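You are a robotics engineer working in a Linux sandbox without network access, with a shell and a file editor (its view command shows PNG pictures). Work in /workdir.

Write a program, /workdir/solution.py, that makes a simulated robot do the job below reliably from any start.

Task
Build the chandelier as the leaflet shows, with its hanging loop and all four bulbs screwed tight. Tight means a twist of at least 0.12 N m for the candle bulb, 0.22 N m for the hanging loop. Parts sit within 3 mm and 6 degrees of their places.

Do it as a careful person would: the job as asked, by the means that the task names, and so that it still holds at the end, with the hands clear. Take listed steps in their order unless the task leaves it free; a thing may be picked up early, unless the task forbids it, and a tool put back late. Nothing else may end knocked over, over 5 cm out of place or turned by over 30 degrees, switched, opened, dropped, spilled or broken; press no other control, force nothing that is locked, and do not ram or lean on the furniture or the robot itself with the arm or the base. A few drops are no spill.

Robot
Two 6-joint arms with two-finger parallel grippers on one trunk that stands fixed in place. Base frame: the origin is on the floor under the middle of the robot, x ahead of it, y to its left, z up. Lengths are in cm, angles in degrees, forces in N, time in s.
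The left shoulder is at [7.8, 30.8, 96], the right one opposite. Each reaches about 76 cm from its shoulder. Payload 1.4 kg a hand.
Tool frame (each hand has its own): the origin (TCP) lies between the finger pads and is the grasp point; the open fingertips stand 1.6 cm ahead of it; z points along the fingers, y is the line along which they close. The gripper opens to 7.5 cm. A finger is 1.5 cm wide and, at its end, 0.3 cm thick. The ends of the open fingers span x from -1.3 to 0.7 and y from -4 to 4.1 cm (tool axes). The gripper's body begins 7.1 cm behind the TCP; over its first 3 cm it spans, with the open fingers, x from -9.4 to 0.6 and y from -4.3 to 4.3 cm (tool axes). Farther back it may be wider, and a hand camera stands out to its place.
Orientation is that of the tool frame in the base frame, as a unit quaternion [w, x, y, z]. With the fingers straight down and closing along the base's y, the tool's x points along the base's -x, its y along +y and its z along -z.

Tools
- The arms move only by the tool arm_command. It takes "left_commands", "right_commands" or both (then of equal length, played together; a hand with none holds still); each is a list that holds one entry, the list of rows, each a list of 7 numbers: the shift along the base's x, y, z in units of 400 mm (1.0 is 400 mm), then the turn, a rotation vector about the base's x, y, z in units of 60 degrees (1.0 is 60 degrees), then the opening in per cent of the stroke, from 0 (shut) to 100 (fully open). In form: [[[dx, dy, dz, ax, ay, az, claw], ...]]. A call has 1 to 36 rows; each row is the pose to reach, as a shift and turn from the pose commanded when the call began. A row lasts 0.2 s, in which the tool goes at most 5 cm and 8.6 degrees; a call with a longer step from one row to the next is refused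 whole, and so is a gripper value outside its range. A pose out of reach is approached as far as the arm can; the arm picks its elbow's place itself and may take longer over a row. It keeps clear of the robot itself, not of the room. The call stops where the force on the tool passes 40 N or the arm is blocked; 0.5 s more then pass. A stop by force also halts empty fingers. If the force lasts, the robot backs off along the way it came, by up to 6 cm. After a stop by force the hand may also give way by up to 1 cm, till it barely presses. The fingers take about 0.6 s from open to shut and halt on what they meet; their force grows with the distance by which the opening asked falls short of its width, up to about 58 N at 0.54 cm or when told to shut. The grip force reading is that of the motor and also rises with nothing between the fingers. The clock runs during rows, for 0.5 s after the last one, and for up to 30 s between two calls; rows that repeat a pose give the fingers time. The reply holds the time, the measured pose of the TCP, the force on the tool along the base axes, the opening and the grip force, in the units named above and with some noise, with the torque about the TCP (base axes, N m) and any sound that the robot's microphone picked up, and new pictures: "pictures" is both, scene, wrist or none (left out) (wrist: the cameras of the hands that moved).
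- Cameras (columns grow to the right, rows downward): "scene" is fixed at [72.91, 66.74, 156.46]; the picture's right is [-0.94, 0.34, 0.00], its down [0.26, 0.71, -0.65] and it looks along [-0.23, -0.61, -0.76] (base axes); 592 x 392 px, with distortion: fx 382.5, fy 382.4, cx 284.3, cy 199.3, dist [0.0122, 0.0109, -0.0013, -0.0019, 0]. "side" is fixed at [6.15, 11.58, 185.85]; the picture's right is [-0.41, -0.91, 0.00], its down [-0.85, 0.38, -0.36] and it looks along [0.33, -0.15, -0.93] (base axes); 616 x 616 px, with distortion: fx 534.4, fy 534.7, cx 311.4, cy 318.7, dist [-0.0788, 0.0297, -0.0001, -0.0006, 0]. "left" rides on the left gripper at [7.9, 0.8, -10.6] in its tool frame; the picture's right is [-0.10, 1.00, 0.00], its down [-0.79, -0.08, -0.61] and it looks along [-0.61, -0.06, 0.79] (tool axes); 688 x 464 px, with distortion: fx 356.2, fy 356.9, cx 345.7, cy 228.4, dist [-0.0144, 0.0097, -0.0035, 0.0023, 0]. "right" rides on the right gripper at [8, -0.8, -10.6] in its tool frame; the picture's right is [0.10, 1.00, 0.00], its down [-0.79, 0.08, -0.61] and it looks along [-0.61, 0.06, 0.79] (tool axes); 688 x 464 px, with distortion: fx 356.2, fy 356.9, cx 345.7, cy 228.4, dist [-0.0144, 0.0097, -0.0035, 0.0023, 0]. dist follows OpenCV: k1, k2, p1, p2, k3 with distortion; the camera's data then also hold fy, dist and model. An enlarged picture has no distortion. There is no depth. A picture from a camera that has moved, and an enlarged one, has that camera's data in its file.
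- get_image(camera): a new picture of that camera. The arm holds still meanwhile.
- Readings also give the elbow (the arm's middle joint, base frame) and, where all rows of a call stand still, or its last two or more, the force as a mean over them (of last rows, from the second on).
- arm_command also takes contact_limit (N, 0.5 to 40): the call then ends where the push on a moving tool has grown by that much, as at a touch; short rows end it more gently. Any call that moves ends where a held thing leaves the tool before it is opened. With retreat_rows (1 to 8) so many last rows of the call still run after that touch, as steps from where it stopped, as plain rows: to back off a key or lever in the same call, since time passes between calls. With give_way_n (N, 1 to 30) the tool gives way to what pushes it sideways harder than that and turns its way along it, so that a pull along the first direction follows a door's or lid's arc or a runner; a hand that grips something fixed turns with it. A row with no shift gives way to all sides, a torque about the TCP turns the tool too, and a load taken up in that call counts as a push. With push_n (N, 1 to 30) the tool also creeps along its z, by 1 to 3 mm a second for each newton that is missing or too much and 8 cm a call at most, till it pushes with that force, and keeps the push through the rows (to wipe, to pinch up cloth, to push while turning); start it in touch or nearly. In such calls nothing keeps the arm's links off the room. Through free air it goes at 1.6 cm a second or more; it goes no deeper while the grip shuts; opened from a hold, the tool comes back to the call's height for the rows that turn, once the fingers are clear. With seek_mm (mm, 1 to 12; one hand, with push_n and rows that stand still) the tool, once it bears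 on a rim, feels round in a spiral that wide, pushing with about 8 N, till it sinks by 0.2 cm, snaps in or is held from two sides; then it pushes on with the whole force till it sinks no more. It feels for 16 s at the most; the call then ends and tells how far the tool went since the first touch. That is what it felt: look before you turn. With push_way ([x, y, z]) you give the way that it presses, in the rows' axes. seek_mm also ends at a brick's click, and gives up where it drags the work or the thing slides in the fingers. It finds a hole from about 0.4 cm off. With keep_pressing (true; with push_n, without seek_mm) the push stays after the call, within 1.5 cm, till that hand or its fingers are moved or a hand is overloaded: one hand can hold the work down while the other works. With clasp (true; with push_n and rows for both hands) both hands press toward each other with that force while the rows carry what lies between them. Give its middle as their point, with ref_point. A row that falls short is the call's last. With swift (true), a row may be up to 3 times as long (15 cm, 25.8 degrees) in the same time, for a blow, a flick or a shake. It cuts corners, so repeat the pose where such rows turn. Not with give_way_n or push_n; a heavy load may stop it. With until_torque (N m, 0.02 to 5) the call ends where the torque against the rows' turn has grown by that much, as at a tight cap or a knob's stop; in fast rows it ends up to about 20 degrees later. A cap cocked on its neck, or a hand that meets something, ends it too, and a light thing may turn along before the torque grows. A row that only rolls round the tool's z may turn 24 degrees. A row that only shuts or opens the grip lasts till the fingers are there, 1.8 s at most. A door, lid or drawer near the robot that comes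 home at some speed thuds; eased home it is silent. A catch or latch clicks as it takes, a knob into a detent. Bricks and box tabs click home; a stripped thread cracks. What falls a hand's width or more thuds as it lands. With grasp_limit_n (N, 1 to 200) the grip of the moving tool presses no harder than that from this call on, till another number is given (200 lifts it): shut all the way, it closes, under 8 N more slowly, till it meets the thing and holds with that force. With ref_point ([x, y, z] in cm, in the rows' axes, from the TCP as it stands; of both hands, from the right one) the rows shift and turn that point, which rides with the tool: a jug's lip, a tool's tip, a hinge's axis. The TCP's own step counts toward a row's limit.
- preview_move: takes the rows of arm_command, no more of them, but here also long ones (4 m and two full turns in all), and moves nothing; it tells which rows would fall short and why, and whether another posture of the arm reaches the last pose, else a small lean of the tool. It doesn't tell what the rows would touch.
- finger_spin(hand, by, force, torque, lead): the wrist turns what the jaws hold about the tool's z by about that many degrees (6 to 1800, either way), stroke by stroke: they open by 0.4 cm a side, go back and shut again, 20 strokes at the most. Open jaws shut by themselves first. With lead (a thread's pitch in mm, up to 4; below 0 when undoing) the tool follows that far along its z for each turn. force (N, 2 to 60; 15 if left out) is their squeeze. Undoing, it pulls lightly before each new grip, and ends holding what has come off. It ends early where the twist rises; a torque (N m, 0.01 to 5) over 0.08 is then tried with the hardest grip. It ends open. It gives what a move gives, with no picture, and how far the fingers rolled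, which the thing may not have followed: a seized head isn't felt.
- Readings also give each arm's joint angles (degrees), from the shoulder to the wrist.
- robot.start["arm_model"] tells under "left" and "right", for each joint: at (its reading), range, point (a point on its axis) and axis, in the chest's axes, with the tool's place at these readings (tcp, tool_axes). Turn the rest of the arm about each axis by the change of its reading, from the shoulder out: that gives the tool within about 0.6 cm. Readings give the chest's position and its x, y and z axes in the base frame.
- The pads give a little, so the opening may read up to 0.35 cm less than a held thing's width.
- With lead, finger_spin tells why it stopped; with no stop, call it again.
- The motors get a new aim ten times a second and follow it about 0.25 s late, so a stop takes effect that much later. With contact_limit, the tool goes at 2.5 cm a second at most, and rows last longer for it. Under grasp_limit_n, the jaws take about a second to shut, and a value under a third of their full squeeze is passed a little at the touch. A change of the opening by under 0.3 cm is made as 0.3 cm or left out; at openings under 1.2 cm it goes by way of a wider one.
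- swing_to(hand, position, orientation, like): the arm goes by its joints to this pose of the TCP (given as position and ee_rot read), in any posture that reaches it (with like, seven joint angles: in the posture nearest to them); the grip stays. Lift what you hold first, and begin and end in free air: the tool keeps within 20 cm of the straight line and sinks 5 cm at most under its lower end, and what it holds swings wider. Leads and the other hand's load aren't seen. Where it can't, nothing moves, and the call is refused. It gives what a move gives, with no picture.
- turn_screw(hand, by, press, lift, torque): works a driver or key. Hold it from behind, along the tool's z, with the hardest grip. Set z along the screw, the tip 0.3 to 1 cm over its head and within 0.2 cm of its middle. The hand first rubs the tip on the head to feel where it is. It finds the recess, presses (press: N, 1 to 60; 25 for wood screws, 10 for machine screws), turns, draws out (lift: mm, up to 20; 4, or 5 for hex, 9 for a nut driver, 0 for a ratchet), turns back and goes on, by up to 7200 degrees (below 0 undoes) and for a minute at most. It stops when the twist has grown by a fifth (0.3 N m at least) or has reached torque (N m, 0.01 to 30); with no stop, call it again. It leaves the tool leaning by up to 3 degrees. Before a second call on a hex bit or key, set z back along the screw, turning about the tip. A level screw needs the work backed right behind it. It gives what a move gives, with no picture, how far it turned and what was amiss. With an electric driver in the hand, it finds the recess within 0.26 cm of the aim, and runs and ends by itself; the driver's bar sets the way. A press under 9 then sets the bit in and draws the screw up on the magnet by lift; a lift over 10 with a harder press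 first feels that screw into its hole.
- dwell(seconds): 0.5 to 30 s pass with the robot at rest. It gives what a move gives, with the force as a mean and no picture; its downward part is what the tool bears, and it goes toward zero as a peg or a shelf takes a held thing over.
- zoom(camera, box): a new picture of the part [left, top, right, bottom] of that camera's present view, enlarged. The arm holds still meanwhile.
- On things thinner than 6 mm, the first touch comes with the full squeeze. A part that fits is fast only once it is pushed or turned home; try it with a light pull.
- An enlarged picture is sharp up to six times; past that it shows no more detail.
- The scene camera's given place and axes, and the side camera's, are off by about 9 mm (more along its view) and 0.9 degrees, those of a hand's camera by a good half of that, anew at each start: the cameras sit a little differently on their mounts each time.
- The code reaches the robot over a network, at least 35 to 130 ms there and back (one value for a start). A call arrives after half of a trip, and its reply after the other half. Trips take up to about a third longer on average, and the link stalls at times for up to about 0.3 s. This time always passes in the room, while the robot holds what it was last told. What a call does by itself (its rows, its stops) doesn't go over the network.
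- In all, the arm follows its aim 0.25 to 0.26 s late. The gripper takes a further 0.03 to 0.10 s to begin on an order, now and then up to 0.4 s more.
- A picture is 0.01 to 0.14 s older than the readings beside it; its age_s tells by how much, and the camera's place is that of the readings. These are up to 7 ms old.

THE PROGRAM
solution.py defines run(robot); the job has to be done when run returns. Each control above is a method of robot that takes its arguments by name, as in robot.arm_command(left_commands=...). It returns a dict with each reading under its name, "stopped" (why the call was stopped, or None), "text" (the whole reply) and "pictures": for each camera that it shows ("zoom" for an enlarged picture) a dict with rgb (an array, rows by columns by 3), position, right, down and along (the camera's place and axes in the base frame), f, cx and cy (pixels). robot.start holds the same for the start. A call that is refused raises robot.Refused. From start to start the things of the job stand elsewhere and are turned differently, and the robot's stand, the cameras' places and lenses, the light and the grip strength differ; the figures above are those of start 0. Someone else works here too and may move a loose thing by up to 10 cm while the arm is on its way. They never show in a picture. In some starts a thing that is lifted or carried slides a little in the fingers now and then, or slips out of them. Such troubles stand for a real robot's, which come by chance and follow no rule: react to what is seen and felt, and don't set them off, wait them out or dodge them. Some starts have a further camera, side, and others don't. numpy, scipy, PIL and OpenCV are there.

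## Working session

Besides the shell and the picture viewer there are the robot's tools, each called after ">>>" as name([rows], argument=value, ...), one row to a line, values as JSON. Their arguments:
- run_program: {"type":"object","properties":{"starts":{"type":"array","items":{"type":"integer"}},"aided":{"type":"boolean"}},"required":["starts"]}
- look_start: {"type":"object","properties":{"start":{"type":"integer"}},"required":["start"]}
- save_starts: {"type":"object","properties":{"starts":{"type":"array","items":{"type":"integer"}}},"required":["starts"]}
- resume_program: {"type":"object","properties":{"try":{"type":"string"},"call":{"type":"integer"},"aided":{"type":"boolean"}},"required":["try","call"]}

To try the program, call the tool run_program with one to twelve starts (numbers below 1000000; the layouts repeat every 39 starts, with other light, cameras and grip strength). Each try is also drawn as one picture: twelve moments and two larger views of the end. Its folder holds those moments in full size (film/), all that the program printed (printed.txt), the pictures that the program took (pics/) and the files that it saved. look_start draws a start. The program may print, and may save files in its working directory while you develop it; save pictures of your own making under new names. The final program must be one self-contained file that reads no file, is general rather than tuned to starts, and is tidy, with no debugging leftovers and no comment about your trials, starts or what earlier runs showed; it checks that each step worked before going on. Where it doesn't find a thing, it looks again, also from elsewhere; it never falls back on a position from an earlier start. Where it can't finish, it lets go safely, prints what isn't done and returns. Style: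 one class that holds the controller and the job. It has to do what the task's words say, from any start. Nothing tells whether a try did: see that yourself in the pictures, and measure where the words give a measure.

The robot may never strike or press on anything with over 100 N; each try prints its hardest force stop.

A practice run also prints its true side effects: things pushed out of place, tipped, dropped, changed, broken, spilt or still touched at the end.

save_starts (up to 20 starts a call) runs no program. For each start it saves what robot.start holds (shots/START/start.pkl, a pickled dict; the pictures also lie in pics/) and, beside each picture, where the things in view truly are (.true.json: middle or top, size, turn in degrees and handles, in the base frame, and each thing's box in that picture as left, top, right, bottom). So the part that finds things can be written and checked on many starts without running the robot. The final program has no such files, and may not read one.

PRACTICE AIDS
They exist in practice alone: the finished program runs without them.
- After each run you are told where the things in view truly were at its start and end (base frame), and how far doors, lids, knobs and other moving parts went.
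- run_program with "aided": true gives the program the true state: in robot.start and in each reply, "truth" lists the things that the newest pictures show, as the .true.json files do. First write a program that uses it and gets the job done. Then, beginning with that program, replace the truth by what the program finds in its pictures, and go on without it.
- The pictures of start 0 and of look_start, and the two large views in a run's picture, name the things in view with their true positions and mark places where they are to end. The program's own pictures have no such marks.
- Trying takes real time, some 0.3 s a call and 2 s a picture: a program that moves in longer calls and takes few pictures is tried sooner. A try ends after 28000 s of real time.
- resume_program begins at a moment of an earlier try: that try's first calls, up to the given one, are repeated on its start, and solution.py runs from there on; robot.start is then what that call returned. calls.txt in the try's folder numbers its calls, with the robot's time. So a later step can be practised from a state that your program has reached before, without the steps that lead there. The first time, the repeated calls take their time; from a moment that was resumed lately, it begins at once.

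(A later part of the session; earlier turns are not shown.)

```bash
cd /workdir; cat src/g_room.py src/h_control.py
```

```text
# ---------------------------------------------------------------- room to move

# Balls (x, y, z, radius) that fill the links. A finger's are in rows: z, radius, first x, last x, count.
FINGER_ROWS = ((1.3, 0.2, -0.45, 0.45, 2), (0.6, 0.27, -1.15, 0.45, 3), (-0.3, 0.35, -1.85, 0.35, 3),
               (-1.4, 0.45, -2.8, 0.25, 3), (-2.8, 0.75, -3.8, 0.0, 3), (-4.5, 1.1, -5.6, -0.4, 3), (-5.8, 1.35, -8.2, -0.7, 4))
BODY_BALLS = ([(x, y, -8.3, 1.5) for x in (-8, -5.7, -3.2, -0.9) for y in (-3, -1, 1, 3)]
              + [(-4.45, 0, -11.5, 3.1), (-4.45, 0, -15.5, 3.1), (-8.3, 0, -10.2, 1.6), (8.3, 0, -12, 2.5)]
              + [(x, 0, -12.5, 0.9) for x in (1, 3, 5)])
LINK_BALLS = (np.array([(0, 0, UPPER_ARM, 5.0)]), np.array([(x, 0, 6, 4.8) for x in (0, 6, 12, 18)], float),
              np.array([(0, 0, 0, 4.6), (3, 0, -WRIST, 3.9), (7, 0, -WRIST, 3.9)]))
PARK = np.array([-45.0, -35.0, 115.0, 75.0, 90.0, 0.0])
YAWS, TILTS = np.arange(-180, 180, 15.0), np.arange(-150, 151, 7.5)


def hand_balls(opening):
    fingers = [(x, side * (opening / 2 + radius), z, radius) for z, radius, first, last, count in FINGER_ROWS
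               for x in np.linspace(first, last, count) for side in (1, -1)]
    balls = np.array(fingers + BODY_BALLS)
    balls[:, 3] += 0.04 * np.maximum(-balls[:, 2], 0)
    return balls


def arm_balls(hand, joints, errors, tool_balls):
    """Centres and radii of the balls of an arm for each row of joint readings."""
    frames = foot_error(hand, errors) @ np.array(links(hand, joints + joint_errors(hand, joints, errors, 0.0)))
    balls = (*LINK_BALLS, tool_balls)
    centres = [some[:, :3] @ frame[:, :3, :3].transpose(0, 2, 1) + frame[:, None, :3, 3] for frame, some in zip(frames, balls)]
    return np.concatenate(centres, 1), np.vstack(balls)[:, 3]


def clearances(centres, radii, obstacles):
    """For each row of balls, the room between them and each obstacle."""
    result = np.full((len(centres), len(obstacles)), FIELD_REACH)
    points = centres.reshape(-1, 3)
    squares, sizes = (points ** 2).sum(1), np.tile(radii, len(centres))
    for k, item in enumerate(obstacles):
        middle = middle_of(item)
        near = np.flatnonzero(squares - 2 * points @ middle + middle @ middle < (item.shape.radius + sizes + 4) ** 2)
        if len(near):
            room = np.full(len(points), FIELD_REACH)
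            room[near] = distance_to(item.shape, carry(inverse(item.frame), points[near])) - sizes[near]
            result[:, k] = room.reshape(len(centres), -1).min(1)
    return result


def trunk_for(hand):
    """The robot as this hand has to avoid it: its plate, mast and the arms' feet, and the other arm at rest."""
    centres, radii = arm_balls(OTHER[hand], PARK[None], ERROR_MEAN, hand_balls(STROKE))
    blocks = [((-30, -44, 60), (15.5, 44, 90)), ((-8, -6, 90), (6, 6, 190)),
              ((centres[0] - radii[:, None]).min(0), (centres[0] + radii[:, None]).max(0))]
    blocks += [(foot(side) - (5.5, 5.5, 6), foot(side) + (5.5, 5.5, 5)) for side in SIDE]
    shape = union(*[hull(list(itertools.product(*zip(*block)))) for block in blocks])
    return Record(shape=shape, frame=np.eye(4))


def grasps_of(sort):
    """The ways to hold a kind, by grip, tilt and yaw: the tool's pose in the thing's frame, and what each costs.

    Where the tip lies aside of the grip, the fingers should close along that line: so the camera sees the tip."""
    if sort.grasps is None:
        axes = aim(YAWS[None, :], TILTS[:, None])
        tools = np.array([poses(np.array(point) - ahead * axes[..., 2], axes) for point, ahead, _ in sort.grips])
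        balls = hand_balls(sort.grips[0][2])
        balls[-len(BODY_BALLS):, 3] += 0.9
        centres = balls[:, :3] @ np.swapaxes(tools[..., :3, :3], -1, -2) + tools[..., None, :3, 3]
        room = (distance_to(sort.shape, centres.reshape(-1, 3)).reshape(centres.shape[:-1]) - balls[:, 3]).min(-1)
        costs = np.minimum((TILTS[:, None] / 45) ** 2, 4) + 0.2 * np.arange(len(tools))[:, None, None]
        costs = costs + 0.4 * sort.grips[0][0][0] * np.cos(np.radians(YAWS)) ** 2
        sort.grasps = Record(tools=tools, costs=np.where(room > -0.3, costs, np.inf), width=sort.grips[0][2])
    return sort.grasps


def hover_over(item):
    """How far the hand rises from a thing till its fingers are clear of it."""
    top = carry(item.frame, item.shape.skin)[:, 2].max()
    return float(np.clip(top - carry(item.frame, item.kind.grips[0][0])[2] + 2.8, 4.5, 7.5))


def joint_steps(hand, start, end, stride):
    """Joint angles from start to end, so close that the tool goes a stride (cm) or twice as many degrees at most."""
    tools = links(hand, np.linspace(start, end, 9))[3]
    shift = np.linalg.norm(np.diff(tools[:, :3, 3], axis=0), axis=1).max()
    cosine = ((tools[1:, :3, :3] * tools[:-1, :3, :3]).sum((1, 2)).min() - 1) / 2
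    count = 8 * max(shift, np.degrees(np.arccos(min(cosine, 1))) / 2) / stride
    return np.linspace(start, end, int(count) + 2)[1:]


def find_way(hand, start, goal, free, random):
    """Joint angles to pass between two postures, such that free() holds all along; None if there is no way."""
    def grow(tree, target):
        """Extend the tree's nearest branch toward a target. Returns whether it has got there."""
        branch = min(tree, key=lambda branch: length((branch[-1] - target) * (1, 1, 0.9, 0.5, 0.4, 0.3)))
        steps = joint_steps(hand, branch[-1], target, 0.9)
        count = np.r_[free(steps), False].argmin()
        if count == len(steps) or count > 2:
            tree.append(branch + [target if count == len(steps) else steps[2 * count // 3]])
        return count == len(steps)

    trees = [[start]], [[goal]]
    if grow(trees[0], goal):
        return [goal]
    for attempt in range(500):
        tree, other = trees[attempt % 2], trees[1 - attempt % 2]
        near = tree[random.integers(len(tree))][-1]
        stray = random.normal((0, -0.7, -0.3, 0.3, 0, 0), (0.8, 1, 1.3, 1, 0.6, 1.0)) * random.choice((1.5, 4, 8, 14))
        known = len(tree)
        pull = max(0, random.uniform(-0.5, 0.4)) * (other[0][0] - near)
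        grow(tree, np.clip(near + pull + stray, LOWEST + 2, HIGHEST - 2))
        if len(tree) > known and grow(other, tree[-1][-1]):
            way = trees[0][-1] + trees[1][-1][-2::-1]
            break
    else:
        return None
    for _ in range(8 * len(way)):
        first, last = np.sort(random.uniform(-0.3, len(way) - 0.7, 2).clip(0, len(way) - 1))
        ends = [np.array([np.interp(at, range(len(way)), angles) for angles in np.transpose(way)]) for at in (first, last)]
        if np.ceil(last) - np.floor(first) > 1 and free(joint_steps(hand, *ends, 0.9)).all():
            way = way[:int(np.ceil(first))] + ends + way[int(last) + 1:]
    return way[1:]
# ---------------------------------------------------------------- the job

SURVEY = np.array([(9, 13, 99, 52, 51, 105), (-8, 26, 89, 74, 36, 70), (-23, 29, 73, 77, 51, 99), (-21, 29, 65, 71, 78, 109),
                   (21, 41, 40, 77, 101, 107), (26, 34, 63, 52, 92, -80), (32, -2, 122, 53, 141, -85),
                   (74, 0, 116, 79, 129, -74), (8, -24, 131, 58, 130, -103), (-21, 12, 85, 67, 112, -50)], float)
MARGIN, FLIGHT, HOVER = 2.4, 8.5, 2.0
TIPPING = 7.0
NO_FORCE = np.zeros(3)


class Setback(Exception):
    """A step has not worked and has to be planned anew."""


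class Builder:
    """Controls the two arms and builds the chandelier with them."""

    def __init__(self, robot):
        self.robot, self.state = robot, dict(robot.start)
        self.random = np.random.default_rng(0)
        self.arms = {hand: Record(errors=ERROR_MEAN.copy(), aimed=self.read(hand), sides=np.zeros(6), play=0.0,
                                  opening=self.state[hand + "_opening"], item=None, held=None, grasp=None,
                                  parked=False, clear=0.0,
                                  trunk=trunk_for(hand), lens=view_of(robot.start["pictures"][hand]))
                     for hand in SIDE}
        self.table = Record(near=0.0, right=-56.0, left=56.0, top=TABLE + 14)
        self.things, self.hub, self.steps = [], None, leaflet_steps()

    # ------------------------------------------------------------ moving

    def call(self, control, **arguments):
        reply = getattr(self.robot, control)(**arguments)
        self.state.update({name: value for name, value in reply.items() if name != "pictures"})
        return reply

    def read(self, hand):
        w, x, y, z = self.state[hand + "_ee_rot"]
        return pose(self.state[hand + "_position"], Rotation.from_quat([x, y, z, w]).as_matrix())

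    def joints(self, hand):
        return joints_for(hand, self.read(hand))

    def tool(self, hand):
        return true_tool(hand, self.joints(hand), self.arms[hand].errors, self.arms[hand].play)

    def send(self, hand, tools, **options):
        """Command a list of poses, one a row. Returns why the arm was stopped, if it was."""
        arm = self.arms[hand]
        arm.parked = False
        for first in range(0, len(tools), 36):
            part = tools[first:first + 36]
            rows = [[*(gap(tool, arm.aimed) / ([40] * 3 + [60] * 3)).tolist(), 100 * float(arm.opening) / STROKE] for tool in part]
            stopped = self.call("arm_command", **{hand + "_commands": [rows]}, **options)["stopped"]
            arm.aimed = self.read(hand) if stopped or "seek_mm" in options else part[-1]
            if arm.item:
                arm.item.frame = self.tool(hand) @ arm.held
            if stopped:
                return stopped
        return None

    def follow(self, hand, path, force=None, stride=4.7, hold=0, **options):
        """Take the joints along a path, in free air or with the held thing's tip exerting a force (N)."""
        arm, path = self.arms[hand], np.array(path)
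        start = last = self.joints(hand)
        sides = []
        for joints in path:
            moving = np.abs(joints - last) > 0.04
            arm.sides, last = np.where(moving, np.sign(joints - last), arm.sides), np.where(moving, joints, last)
            sides.append(arm.sides)
        loads = [(np.zeros(3), NO_FORCE if force is None else force)]
        if arm.item:
            sort = arm.item.kind
            loads = [(carry(arm.held, sort.tip), loads[0][1]), (carry(arm.held, sort.shape.middle), sort.weight * Z)]
        tools = [arm.aimed]
        for tool in links(hand, joint_commands(hand, path, np.array(sides), loads))[3]:
            step = gap(tool, tools[-1])
            count = int(max(length(step[:3]) / stride, length(step[3:]) / 8.3)) + 1
            tools += [nudge(tools[-1], step * (k + 1) / count) for k in range(count)]
        stopped = self.send(hand, tools[1:] + tools[-1:] * hold, **options)
        slews = np.r_[start[0], path[:-2, 0] if not stopped else (), self.joints(hand)[0]]
        for change in np.diff(slews):
            arm.play = float(np.clip(arm.play + change / arm.errors[14], -1, 1))
        if stopped and not options:
            raise Setback(f"the {hand} arm was stopped: {stopped}")
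        if force is None:
            miss = gap(self.read(hand), links(hand, path[-1])[3])
            arm.aimed = nudge(arm.aimed, 0.35 * miss / max(1, length(miss[:3])))
        return stopped

    def readings(self, hand, tools):
        """Joint readings for true tool poses that are passed in this order."""
        arm = self.arms[hand]
        change = readings_for(hand, tools[-1], arm.errors, arm.play)[0] - self.joints(hand)[0]
        return readings_for(hand, tools, arm.errors, np.sign(change) if abs(change) > 0.1 else arm.play)

    def glide(self, hand, goal, pace=1.5, **how):
        """Move the tool straight to a pose, by the pace (cm) a row."""
        start = self.tool(hand)
        step = gap(goal, start)
        count = int(max(length(step[:3]) / pace, length(step[3:]) / 6)) + 1
        path = self.readings(hand, np.array([nudge(start, step * (k + 1) / count) for k in range(count)]))
        if joint_room(path).min() < min(-1.5, joint_room(self.joints(hand)) - 0.5):
            raise Setback(f"the {hand} arm cannot reach its aim")
        return self.follow(hand, path, **how)

    def rise(self, hand, height):
        """Lift the tool straight by the height, or as far as the arm reaches."""
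        tools = np.array([raised(self.tool(hand), lift) for lift in np.linspace(height, 0, 12)[:-1]])
        reachable = joint_room(readings_for(hand, tools, self.arms[hand].errors)) > 0
        if reachable.any():
            self.glide(hand, tools[reachable.argmax()])

    def grip(self, hand, opening, squeeze=200):
        self.arms[hand].opening = min(opening, STROKE)
        self.send(hand, [self.arms[hand].aimed], grasp_limit_n=squeeze)
        return self.state[hand + "_opening"]

    def travel(self, hand, goal, opening=None):
        """Take an arm round everything to a pose or posture, with the other arm at rest."""
        arm = self.arms[hand]
        if goal is not PARK:
            self.park(OTHER[hand])
        start = self.joints(hand)
        goal = goal if np.ndim(goal) == 1 else self.readings(hand, goal[None])[0]
        now = self.state[hand + "_opening"]
        opening = arm.opening if opening is None else min(opening, STROKE)
        balls = [hand_balls(now)] + ([hand_balls(opening)[:-len(BODY_BALLS)]] if abs(opening - now) > 0.5 and not arm.item else [])
        if arm.item:
            skin = carry(arm.held, arm.item.shape.skin)
            balls[1:] = [np.c_[skin, np.full(len(skin), 0.2)]]
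        balls, obstacles, ends = np.vstack(balls), self.others(arm.item), np.array([start, goal])
        at_ends, places = self.rooms(hand, ends, balls, obstacles), links(hand, ends)[3][:, :3, 3]
        margins = np.r_[FLIGHT, np.full(at_ends.shape[1] - 1, MARGIN)]

        def free(joints, care):
            """The room that is needed grows with the distance from either end, and a load stays over the table."""
            tcp = links(hand, joints)[3][:, :3, 3]
            away = np.linalg.norm(tcp[:, None] - places, axis=2)[..., None]
            needed = np.minimum(at_ends, 0.7 * at_ends) - 0.1 + margins * care ** 2 * away / 20
            over_table = tcp[:, 0] > min(self.table.near + 5, places[:, 0].min() - 3) if arm.item else True
            return (self.rooms(hand, joints, balls, obstacles) > np.minimum(needed.min(1), care * margins)).all(1) & over_table

        for care in (1.0, 0.7, 0.4):
            way = find_way(hand, start, goal, functools.partial(free, care=care), self.random)
            if way:
                break
        else:
            raise Setback(f"there is no free way for the {hand} arm")
        path = np.vstack([joint_steps(hand, one, other, 1.0) for one, other in zip([start] + way, way)])
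        chosen = [0]
        while chosen[-1] < len(path) - 1:
            chosen.append(min(chosen[-1] + int(np.clip(min(chosen[-1] + 2, len(path) - chosen[-1]) / 2, 1, 4)), len(path) - 1))
        arm.opening, arm.clear = opening, 0.0
        self.follow(hand, path[chosen])
        arm.clear = self.tool(hand)[2, 3]

    def park(self, hand):
        if not self.arms[hand].parked:
            self.travel(hand, PARK)
            self.arms[hand].parked = True
```

```bash
cd /workdir; cat src/i_look.py src/j_plan.py
```

```text
    # ------------------------------------------------------------ looking

    def look(self, hand, at=None, half=5.0):
        """A view by a hand's camera: the whole picture, or an enlarged one that spans half (cm) round a point."""
        arm = self.arms[hand]
        if at is None:
            picture = self.call("get_image", camera=hand)["pictures"][hand]
        else:
            lens = arm.lens
            lens.frame = camera_pose(hand, self.joints(hand), arm.errors, arm.play)
            pixel, depth = project(lens, at)
            span = lens.size * min(half * lens.f / depth / lens.size[1], 0.5)
            pixel = np.clip(pixel, span, lens.size - span)
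            picture = self.call("zoom", camera=hand, box=[round(v) for v in np.r_[pixel - span, pixel + span]])["pictures"]["zoom"]
        view = view_of(picture)
        view.hand, view.play, view.opening = hand, arm.play, self.state[hand + "_opening"]
        view.joints, view.mount = joints_for(hand, view.frame @ inverse(MOUNT[hand])), nudge(MOUNT[hand], arm.errors[15:])
        view.frame = camera_pose(hand, view.joints, arm.errors, arm.play)
        block_view(view, self.things)
        return view

    def look_at(self, point, distance=30.0, hands=SIDE):
        """Take a camera to some place from which it sees a point from about this distance, and look."""
        choices = []
        for hand in hands:
            axes = aim(self.random.uniform(-180, 180, 300), self.random.uniform(-25, 55, 300))
            rays = axes @ unit([-0.31, 0, 0.95]) * distance * self.random.uniform(0.8, 1.3, (300, 1))
            tools = poses(point - rays - axes @ MOUNT[hand][:3, 3], axes)
            costs = self.stand_costs(hand, tools, [0], self.arms[hand].opening, self.things, 2.0)
            costs += 6 * np.abs(unit(rays)[:, 2] + 0.88) + self.random.uniform(0, 1, 300) + self.arms[hand].parked
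            choices.append((costs.min(), hand, tools[costs.argmin()]))
        cost, hand, tool = min(choices, key=lambda choice: choice[0])
        if np.isinf(cost):
            return None
        self.travel(hand, tool)
        return self.look(hand)

    def missing(self, sorts=AT_START):
        """The kinds of which not all are known."""
        return [sort for sort in sorts if sum(item.kind is sort for item in self.things) < sort.count]

    def search(self, views, sorts, least, centres=None, fallen=False):
        """Add the missing things of these kinds that the views show."""
        wanted = [(sort, rest) for sort in self.missing(sorts) for rest in sort.rests + sort.fallen * fallen]
        if centres is None:
            centres = list(itertools.product(np.arange(22, 80, TILE), np.arange(-64, 70, TILE)))
        for item in discover(views, self.things, wanted, centres, least) if wanted else ():
            if self.missing([item.kind]):
                self.things.append(item)

    def comb(self, sorts, near, fallen=False):
        """Look all over the table, beginning near a point, till no thing of these kinds is missing."""
        xs = np.arange(self.table.near + 9, 75, 18)
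        spots = [np.array([x, y, TABLE]) for x in xs for y in np.linspace(self.table.right + 10, self.table.left - 10, 6)]
        views = []
        for spot in [np.r_[near[:2], TABLE]] * 2 + sorted(spots, key=lambda spot: length(spot - near)):
            view = self.look_at(spot) if self.missing(sorts) else None
            if view:
                views = views[-1:] + [view]
                self.search([view], sorts, 0.48, fallen=fallen)
                self.search(views, sorts, 0.4, [spot], fallen)
        return not self.missing(sorts)

    def survey(self):
        """Look over the table with both hands: this finds the things and tells the errors of the arms."""
        views, errors = [], {hand: arm.errors for hand, arm in self.arms.items()}
        covariance = {hand: np.diag(ERROR_SPREAD ** 2) for hand in SIDE}
        for hand, posture in itertools.product(SIDE, SURVEY):
            self.travel(hand, posture, 0.0)
            view = self.look(hand)
            slopes = camera_slopes(view, errors[hand])[1]
            register(view, self.things, slopes @ covariance[hand] @ slopes.T + np.diag((3 * SLACK) ** 2))
            views.append(view)
            for stage in range(2):
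                trace(view, self.things, 7)
                covariance = adjust(views, self.things, errors)
                rate(views, self.things)
                self.things = [item for item in self.things if item.rating > 0.33]
                if not stage:
                    self.search([view], AT_START, 0.48)
            view.maps.clear()
            self.arms[hand].errors = errors[hand]
        for play in (5, 0):
            for view in views:
                trace(view, self.things, play)
            adjust(views, self.things, errors)
            for item in self.things if play else ():
                polish(views_of(views, item), item)
        for hand in SIDE:
            self.arms[hand].errors = errors[hand]
        rate(views, self.things)
        self.things = [item for item in self.things if item.rating > 0.33]
        self.search(views, AT_START, 0.36)
        self.things += find_leaflet(views, self.things)
        for view in views:
            block_view(view, self.things)
        self.table = table_bounds(views)
        self.comb(AT_START, np.array([40.0, 0.0, TABLE]))
        for full in [item for item in self.things if item.kind is FULL_RACK]:
            rack = thing(RACK, full.frame)
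            self.things = [item for item in self.things if item is not full] + [rack]
            self.things += [thing(ARM, rack.frame @ place, rack) for place in RACK_PLACES]
        self.hub = next((item for item in self.things if item.kind is HUB), None)

    def forget(self, item):
        self.things = [other for other in self.things if other is not item]

    def sight_loose(self, hand, item):
        """Look at a loose thing from where the hand is and bring its place up to date. Returns whether it is there."""
        view, before = self.look(hand), item.frame
        polish([view], item, (1.0, 1.0, 0.1, 0.3, 0.3, 10.0), play=1.0)
        if item.rating > 0.4 and item.sightings > 0.25:
            return True
        item.frame = before
        self.forget(item)
        centres = [middle_of(item)[:2] + TILE * np.array(tile) for tile in itertools.product((-0.5, 0.5), repeat=2)]
        self.search([view], [item.kind], 0.42, centres, True)
        self.comb([item.kind], middle_of(item), True)
        return False

    def sight_held(self, hand, view):
        """Measure in a view how the hand holds its thing."""
        arm = self.arms[hand]
        grip = np.array(arm.item.kind.grips[0][0], float)
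        pivot = carry(arm.held, grip)
        inner = Record(**{**vars(view), "frame": view.mount})
        block_view(inner, [])
        starts = [pose(pivot, turn(Y * angle)) @ pose(-pivot) @ arm.held for angle in (0, -7, 7)]
        held, rating, _ = best_fit([inner], arm.item.shape, starts, (0.3, 0.1, 0.3, 1.5, 6.0, 2.0), pivot=grip, play=0.6)
        if rating < 0.3:
            raise Setback(f"the {arm.item.kind.name} does not sit in the hand as it should")
        arm.held = held
        arm.item.frame = view.frame @ inverse(view.mount) @ held

    def group(self, base=None):
        """A base with all that sits on it; for the hub, the whole chandelier."""
        base = base or self.hub
        return [base] + [item for item in self.things if item.seat and (base is self.hub or self.base_of(item.seat) is base)]

    def base_of(self, place):
        return place.base.part if place.base else self.hub

    def sight_base(self, view, base, point, play=0.8):
        """Measure in a view where the hub or an arm stands, most closely near a point. Returns its pose, or None."""
        group, back = self.group(base), inverse(base.frame)
        whole = union(*[moved(item.shape, back @ item.frame) for item in group])
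        block_view(view, [item for item in self.things if not any(item is member for member in group)])
        pivot = carry(back, point)
        frame, rating, share = best_fit([view], whole, [base.frame], (0.6, 0.6, 0.15, 0.3, 0.3, 2.0), COARSE[2:] + FINE[3:],
                                        pivot=pivot, play=play)
        if rating > 0.3 and share > 0.03:
            level = pose(np.r_[carry(frame, pivot)[:2], point[2]], turn(Z * heading(frame[:3, 0]))) @ pose(-pivot)
            for item in group:
                item.frame = level @ back @ item.frame
        block_view(view, self.things)
        if rating > 0.3 and share > 0.03:
            return fit([view], base.shape, frame, (0.06, 0.06, 0.04, 0.05, 0.05, 0.3), FINE[3:], base, pivot)
        return None

    def find_chandelier(self):
        """Look for the chandelier where it has got to."""
        for _ in range(4):
            view = self.look_at(self.hub.frame[:3, 3] + 4 * Z, 34)
            if view:
                group, back = self.group(), inverse(self.hub.frame)
                whole = union(*[moved(item.shape, back @ item.frame) for item in group])
                block_view(view, [item for item in self.things if not any(item is member for member in group)])
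                starts = [spun(self.hub.frame, self.hub.frame[:3, 3], angle) for angle in np.arange(-45, 45, 5)]
                frame, rating, _ = best_fit([view], whole, starts, ON_TABLE, COARSE, pivot=np.zeros(3), play=5.0)
                if rating > 0.35:
                    for item in group:
                        item.frame = frame @ back @ item.frame
                    return
        raise Setback("the chandelier is not where it stood")
    # ------------------------------------------------------------ planning

    def rooms(self, hand, joints, tool_balls, obstacles):
        """For each posture, the room that the arm has to the table's top, to its ends and to each obstacle."""
        arm, table = self.arms[hand], self.table
        centres, radii = arm_balls(hand, joints, arm.errors, tool_balls)
        ends = np.minimum(centres[..., 1] - table.right, table.left - centres[..., 1]) + 1.5
        return np.c_[(centres[..., 2] - table.top - radii).min(1), (ends - radii).min(1),
                     clearances(centres, radii, [arm.trunk, *obstacles])]

    def stand_costs(self, hand, tools, lifts, opening, obstacles, least=0.3, costs=0.0):
        """What it costs the hand to be at each pose, at each of the lifts above it: infinite where it cannot."""
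        costs = np.broadcast_to(costs, tools.shape[:-2]).astype(float).ravel()
        flat, balls = tools.reshape(-1, 4, 4), hand_balls(min(opening, STROKE))
        postures = np.zeros((len(lifts), len(flat), 6))
        for lift, joints in zip(lifts, postures):
            some = np.isfinite(costs)
            joints[some] = readings_for(hand, raised(flat[some], lift), self.arms[hand].errors)
            room = joint_room(joints[some])
            costs[some] += np.where(room > 2, 3 * np.exp(-np.abs(room) / 7) / len(lifts), np.inf)
        for joints in postures:
            some = np.isfinite(costs)
            if some.any():
                rooms = self.rooms(hand, joints[some], balls, obstacles) - least
                rooms[:, 0] += 0.2
                crowding = np.exp(-np.abs(rooms) / 0.6) @ np.r_[1.0, np.full(rooms.shape[1] - 1, 3.0)]
                costs[some] += np.where(rooms.min(1) > 0, crowding, np.inf)
        return costs.reshape(tools.shape[:-2])

    def pick_costs(self, hand, item, frames, obstacles):
        """For a thing at each of these poses: the cost of each grasp, and the opening that it takes."""
        grasps = grasps_of(item.kind)
        tools = frames[..., None, None, None, :, :] @ grasps.tools
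        steep = np.where(tools[..., 2, 2] < -0.5, grasps.costs, np.inf)
        lifts = (0, hover_over(item))
        wide = self.stand_costs(hand, tools, lifts, grasps.width + 2.4, obstacles, costs=steep)
        narrow = self.stand_costs(hand, tools, lifts, grasps.width + 1.1, obstacles, costs=np.where(wide > 2.5, steep, np.inf)) + 1
        return np.minimum(wide, narrow), grasps.width + np.where(narrow < wide, 1.1, 2.4)

    def seat_costs(self, hand, place, frame, obstacles):
        """For a seat at this pose and each grasp: the cost, the drop, and the yaw by which the part is turned there."""
        grasps = grasps_of(place.kind)
        tools, opening = frame @ grasps.tools, grasps.width + 1.2
        sensible = np.isfinite(grasps.costs).any(-1, keepdims=True) & (np.abs(TILTS[:, None]) <= 90)
        above = self.stand_costs(hand, tools, [place.mouth + HOVER], opening, obstacles, costs=np.where(sensible, 0, np.inf))
        costs = np.array([self.stand_costs(hand, tools, [drop], opening, obstacles, costs=above) + 0.25 * drop
                          for drop in place.drops])
        costs, drops = costs.min(0), np.array(place.drops)[costs.argmin(0)]
        if place.kind is ARM:
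            return costs, drops, np.zeros(costs.shape)
        best = np.broadcast_to(costs.argmin(-1)[..., None], costs.shape)
        return np.take_along_axis(costs, best, -1), np.take_along_axis(drops, best, -1), YAWS[best] - YAWS

    def others(self, item):
        return [other for other in self.things if other is not item]

    def seat_pose(self, place, site=None):
        """Where a seat is, or would be with the hub at a site."""
        if site is None:
            return self.base_of(place).frame @ place.frame
        return (site @ place.base.frame if place.base else site) @ place.frame

    def built(self, site, sort=None):
        """The chandelier at a site as it stands when the turn of this kind has come."""
        steps = itertools.takewhile(lambda step: step[0].kind is not sort, self.steps)
        return [thing(HUB, site)] + [thing(place.kind, self.seat_pose(place, site)) for step in steps for place in step]

    def choose(self, places):
        """The best way to bring a loose part to one of these empty seats, such that the others stay possible."""
        sort = places[0].kind
        loose = [item for item in self.things if item.kind is sort and not item.seat]
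        plans = [[Record(cost=np.inf, item=item, seat=place) for place in places] for item in loose]
        for hand in SIDE:
            picks = [self.pick_costs(hand, item, item.frame, self.others(item)) for item in loose]
            fixed = [item for item in self.things if item.kind is not sort or item.seat]
            for column, place in enumerate(places if any(np.isfinite(pick[0]).any() for pick in picks) else ()):
                costs, drops, yaws = self.seat_costs(hand, place, self.seat_pose(place), fixed)
                for row, (pick, openings) in enumerate(picks):
                    total = pick + costs + 0.3 * self.arms[hand].parked
                    best, plan = np.unravel_index(total.argmin(), total.shape), plans[row][column]
                    if total[best] < plan.cost:
                        vars(plan).update(cost=total[best], hand=hand, grasp=grasps_of(sort).tools[best],
                                          opening=openings[best], drop=drops[best], yaw=yaws[best])
        pairs = zip(*linear_sum_assignment([[min(plan.cost, 40) for plan in row] for row in plans]))
        return min((plans[row][column] for row, column in pairs), key=lambda plan: plan.cost)

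    def choose_spot(self, item, places, site, reserved=()):
        """The best way to set a part down elsewhere, from where it can be brought to one of the seats."""
        sort, grasps = item.kind, grasps_of(item.kind)
        later = [other for other in self.others(item) if other is not self.hub and not other.seat] + self.built(site, sort)
        around = later + self.group()
        fixed = [other for other in later if other.kind is not sort]
        picks = {hand: self.pick_costs(hand, item, item.frame, self.others(item)) for hand in SIDE}
        usable = {hand: np.min([self.seat_costs(hand, place, self.seat_pose(place, site), fixed)[0] for place in places], 0)
                  for hand in SIDE}
        hands = [hand for hand in SIDE if np.isfinite(picks[hand][0]).any()]
        rest = min(sort.rests + sort.fallen, key=lambda rest: abs(rest[2, 2] - item.frame[2, 2]))
        turns = about(2, [0.0] if is_round(sort, rest) else YAWS)
        grid = np.mgrid[self.table.near + 7:62:2.0, self.table.right + 9:self.table.left - 9:2.0].reshape(2, -1).T
        grid = np.c_[grid, np.full(len(grid), TABLE)]
        size = np.linalg.norm(carry(rest, sort.shape.skin)[:, :2], axis=1).max()
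        room = clearances(grid[:, None] + 2 * Z, np.array([size]), [*around, *reserved, *self.built(site)]).min(1)
        reach = {hand: np.linalg.norm(grid - foot(hand) * (1, 1, 0) - TABLE * Z, axis=1) for hand in SIDE}
        worth = np.where(room > 1.2, 4 * np.exp(-np.abs(room) / 2), np.inf) + np.linalg.norm(grid - middle_of(item), axis=1) / 40
        for some in (hands, [hand for hand in SIDE if np.isfinite(usable[hand]).any()]):
            worth += np.min([((reach[hand] - 38) / 14) ** 4 for hand in some] or [np.inf], 0)
        best = Record(cost=np.inf)
        for count in range(24):
            spot = worth.argmin()
            if np.isinf(worth[spot]) or best.cost < 6 + count / 2 and count > 3:
                break
            frames = poses(grid[spot], turns) @ rest
            there = {hand: self.pick_costs(hand, item, frames, around)[0] for hand in SIDE}
            onward = np.min([(there[hand] + usable[hand]).reshape(len(frames), -1).min(1) for hand in SIDE], 0)
            for hand in hands:
                put = there[hand] if sort.period else there[hand].min(-1, keepdims=True)
                total = picks[hand][0] + put + np.minimum(onward, 30)[:, None, None, None] + worth[spot]
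                index = np.unravel_index(total.argmin(), total.shape)
                if total[index] < best.cost:
                    spin = 0 if sort.period else YAWS[there[hand][index[:3]].argmin()] - YAWS[index[3]]
                    best = Record(cost=total[index], item=item, hand=hand, grasp=grasps.tools[index[1:]],
                                  opening=picks[hand][1][index[1:]], goal=frames[index[0]] @ pose(axes=turn(Z * spin)))
            worth[np.linalg.norm(grid - grid[spot], axis=1) < 5] = np.inf
        return best

    def choose_strokes(self, sort, frame, obstacles):
        """The hand and tilt that turn a standing part about its axis best, and the yaws that the strokes may take."""
        (point, ahead, width), best = sort.grips[0], Record(cost=np.inf)
        yaws, opening = np.arange(0, 360, 5.0), 2 * np.abs(sort.shape.skin[:, :2]).max() + 1.6
        tilts = np.array([0.0, -8, 8, -16, 16, -25, 25, -35, 35])
        axes = aim(yaws, tilts[:, None])
        tools = poses(carry(frame, point) - ahead * axes[..., 2], axes)
        for hand in SIDE:
            low = self.stand_costs(hand, tools, [0], opening, obstacles, 0.5)
            entries = self.stand_costs(hand, tools, [4.5], opening, obstacles, costs=low)
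            for tilt, costs, entry in zip(tilts, low, entries):
                order = np.roll(np.arange(len(yaws)), -np.isinf(costs).argmax())
                for possible, run in itertools.groupby(order, lambda k: np.isfinite(costs[k])):
                    run = list(run)
                    cost = 100 / len(run) + abs(tilt) / 10 + 0.2 * entry[run].min() + 0.3 * self.arms[hand].parked
                    if possible and len(run) > 8 and cost < best.cost:
                        best = Record(cost=cost, hand=hand, tilt=tilt, opening=opening, low=yaws[run[0]],
                                      high=yaws[run[0]] + 5 * (len(run) - 1), entry=yaws[run[0]] + 5 * entry[run].argmin())
        return best

    def choose_slide(self, site):
        """The best way to slide the hub to a site, and the poses that it passes."""
        hub, best = self.hub, Record(cost=np.inf)
        fixed = [item for item in self.others(hub) if item.kind is ARM or not item.kind.grips]
        step = gap(site, hub.frame)
        for hand in SIDE:
            pick, openings = self.pick_costs(hand, hub, hub.frame, self.others(hub))
            for angle in wrap(step[5], 90) + np.array([-90, 0, 90]):
                frames = np.array([nudge(hub.frame, np.r_[step[:2], 0, 0, 0, angle] * share) for share in np.linspace(0, 1, 5)])
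                total = pick + abs(angle) / 60
                for frame in frames[1:]:
                    total = self.stand_costs(hand, frame @ grasps_of(HUB).tools, (0, 3), 3.4, fixed, 1.0, total)
                index = np.unravel_index(total.argmin(), total.shape)
                if total[index] < best.cost:
                    best = Record(cost=total[index], item=hub, hand=hand, grasp=grasps_of(HUB).tools[index],
                                  opening=openings[index], goal=frames[-1])
        return best

    def choose_site(self):
        """Where to build: clear of what is fixed, within easy reach, and with little to be moved for it."""
        hub, arms = self.hub, self.steps[0]
        x, y, yaw = np.mgrid[self.table.near + 9:52:1.5, -27:27.1:1.5, 0:90:15].reshape(3, -1)
        sites = np.vstack([hub.frame[None], poses(np.c_[x, y, np.full(len(x), TABLE)], about(2, yaw))])
        spokes = np.array([place.frame[:3, 0] for place in arms])
        balls = np.vstack([(0, 0, 2, 5.2), np.c_[8 * spokes + 4 * Z, [1.5] * 4], np.c_[12.6 * spokes + 3 * Z, [2.7] * 4]])
        centres = balls[:, :3] @ sites[:, :3, :3].transpose(0, 2, 1) + sites[:, None, :3, 3]
        way = sites[:, :3, 3] - hub.frame[:3, 3]
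        lane = hub.frame[:3, 3] + 2 * Z + way[:, None] * np.linspace(0.1, 1, 8)[:, None]
        around = self.others(hub)
        movable = np.array([bool(item.kind.grips) and item.kind is not ARM for item in around])
        room, lane_room = clearances(centres, balls[:, 3], around), clearances(lane, np.full(8, 5.2), around)
        lane_room[0] = FIELD_REACH
        tubes = centres[:, 5:, :2]
        reach = np.array([np.linalg.norm(tubes - foot(hand)[:2], axis=2) for hand in SIDE])
        rack = next(item for item in self.things if item.kind is ARM)
        rack_hand = int(rack.frame[1, 3] < 0)
        edge = tubes[..., 0].min(1) - self.table.near
        slack = np.r_[0.0, np.ones(len(x))]
        costs = ((np.maximum(reach.min(0) - 41, 0) / 4) ** 2).sum(1) + ((np.maximum(reach[rack_hand] - 48, 0) / 5) ** 2).sum(1)
        costs += (np.maximum(24 - tubes[..., 0], 0) ** 2).sum(1) / 12 + 3 * np.exp(-np.abs(room[:, ~movable].min(1)) / 1.5)
        costs += (np.minimum(room - 1.5, lane_room - 1.2)[:, movable] < 0).sum(1) + slack * (3 + np.linalg.norm(way, axis=1) / 20)
        costs[(edge < 1.3 + 1.5 * slack) | (room[:, ~movable].min(1) < 0.5 + slack) | (lane_room[:, ~movable].min(1) < 0.3)] = np.inf
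        fixed = [item for item, loose in zip(around, movable) if not loose]
        best = Record(cost=np.inf)
        for _ in range(12):
            index = costs.argmin()
            if costs[index] >= best.cost:
                break
            site, cost = sites[index], costs[index]
            costs[(np.linalg.norm(way - way[index], axis=1) < 2.5) & (np.abs(wrap(np.r_[1e3, yaw] - np.r_[1e3, yaw][index], 90)) < 16) & (slack == slack[index])] = np.inf
            built = self.built(site)
            for place in (place for step in self.steps for place in step if np.isfinite(cost)):
                frame = self.seat_pose(place, site)
                if place.kind is ARM:
                    seats = self.seat_costs(list(SIDE)[rack_hand], place, frame, fixed + built[:1])[0]
                    cost += 0.2 * (seats + grasps_of(ARM).costs).min()
                elif place.twist:
                    standing = [item for item in built + fixed if length(item.frame[:3, 3] - frame[:3, 3]) > 0.1]
                    cost += 0.2 * self.choose_strokes(place.kind, frame, standing).cost
            slide = self.choose_slide(site) if index and np.isfinite(cost) else None
            if cost < best.cost and (not slide or np.isfinite(slide.cost)):
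                best = Record(cost=cost, frame=site, stays=not index, lane=lane[index])
        return best
```

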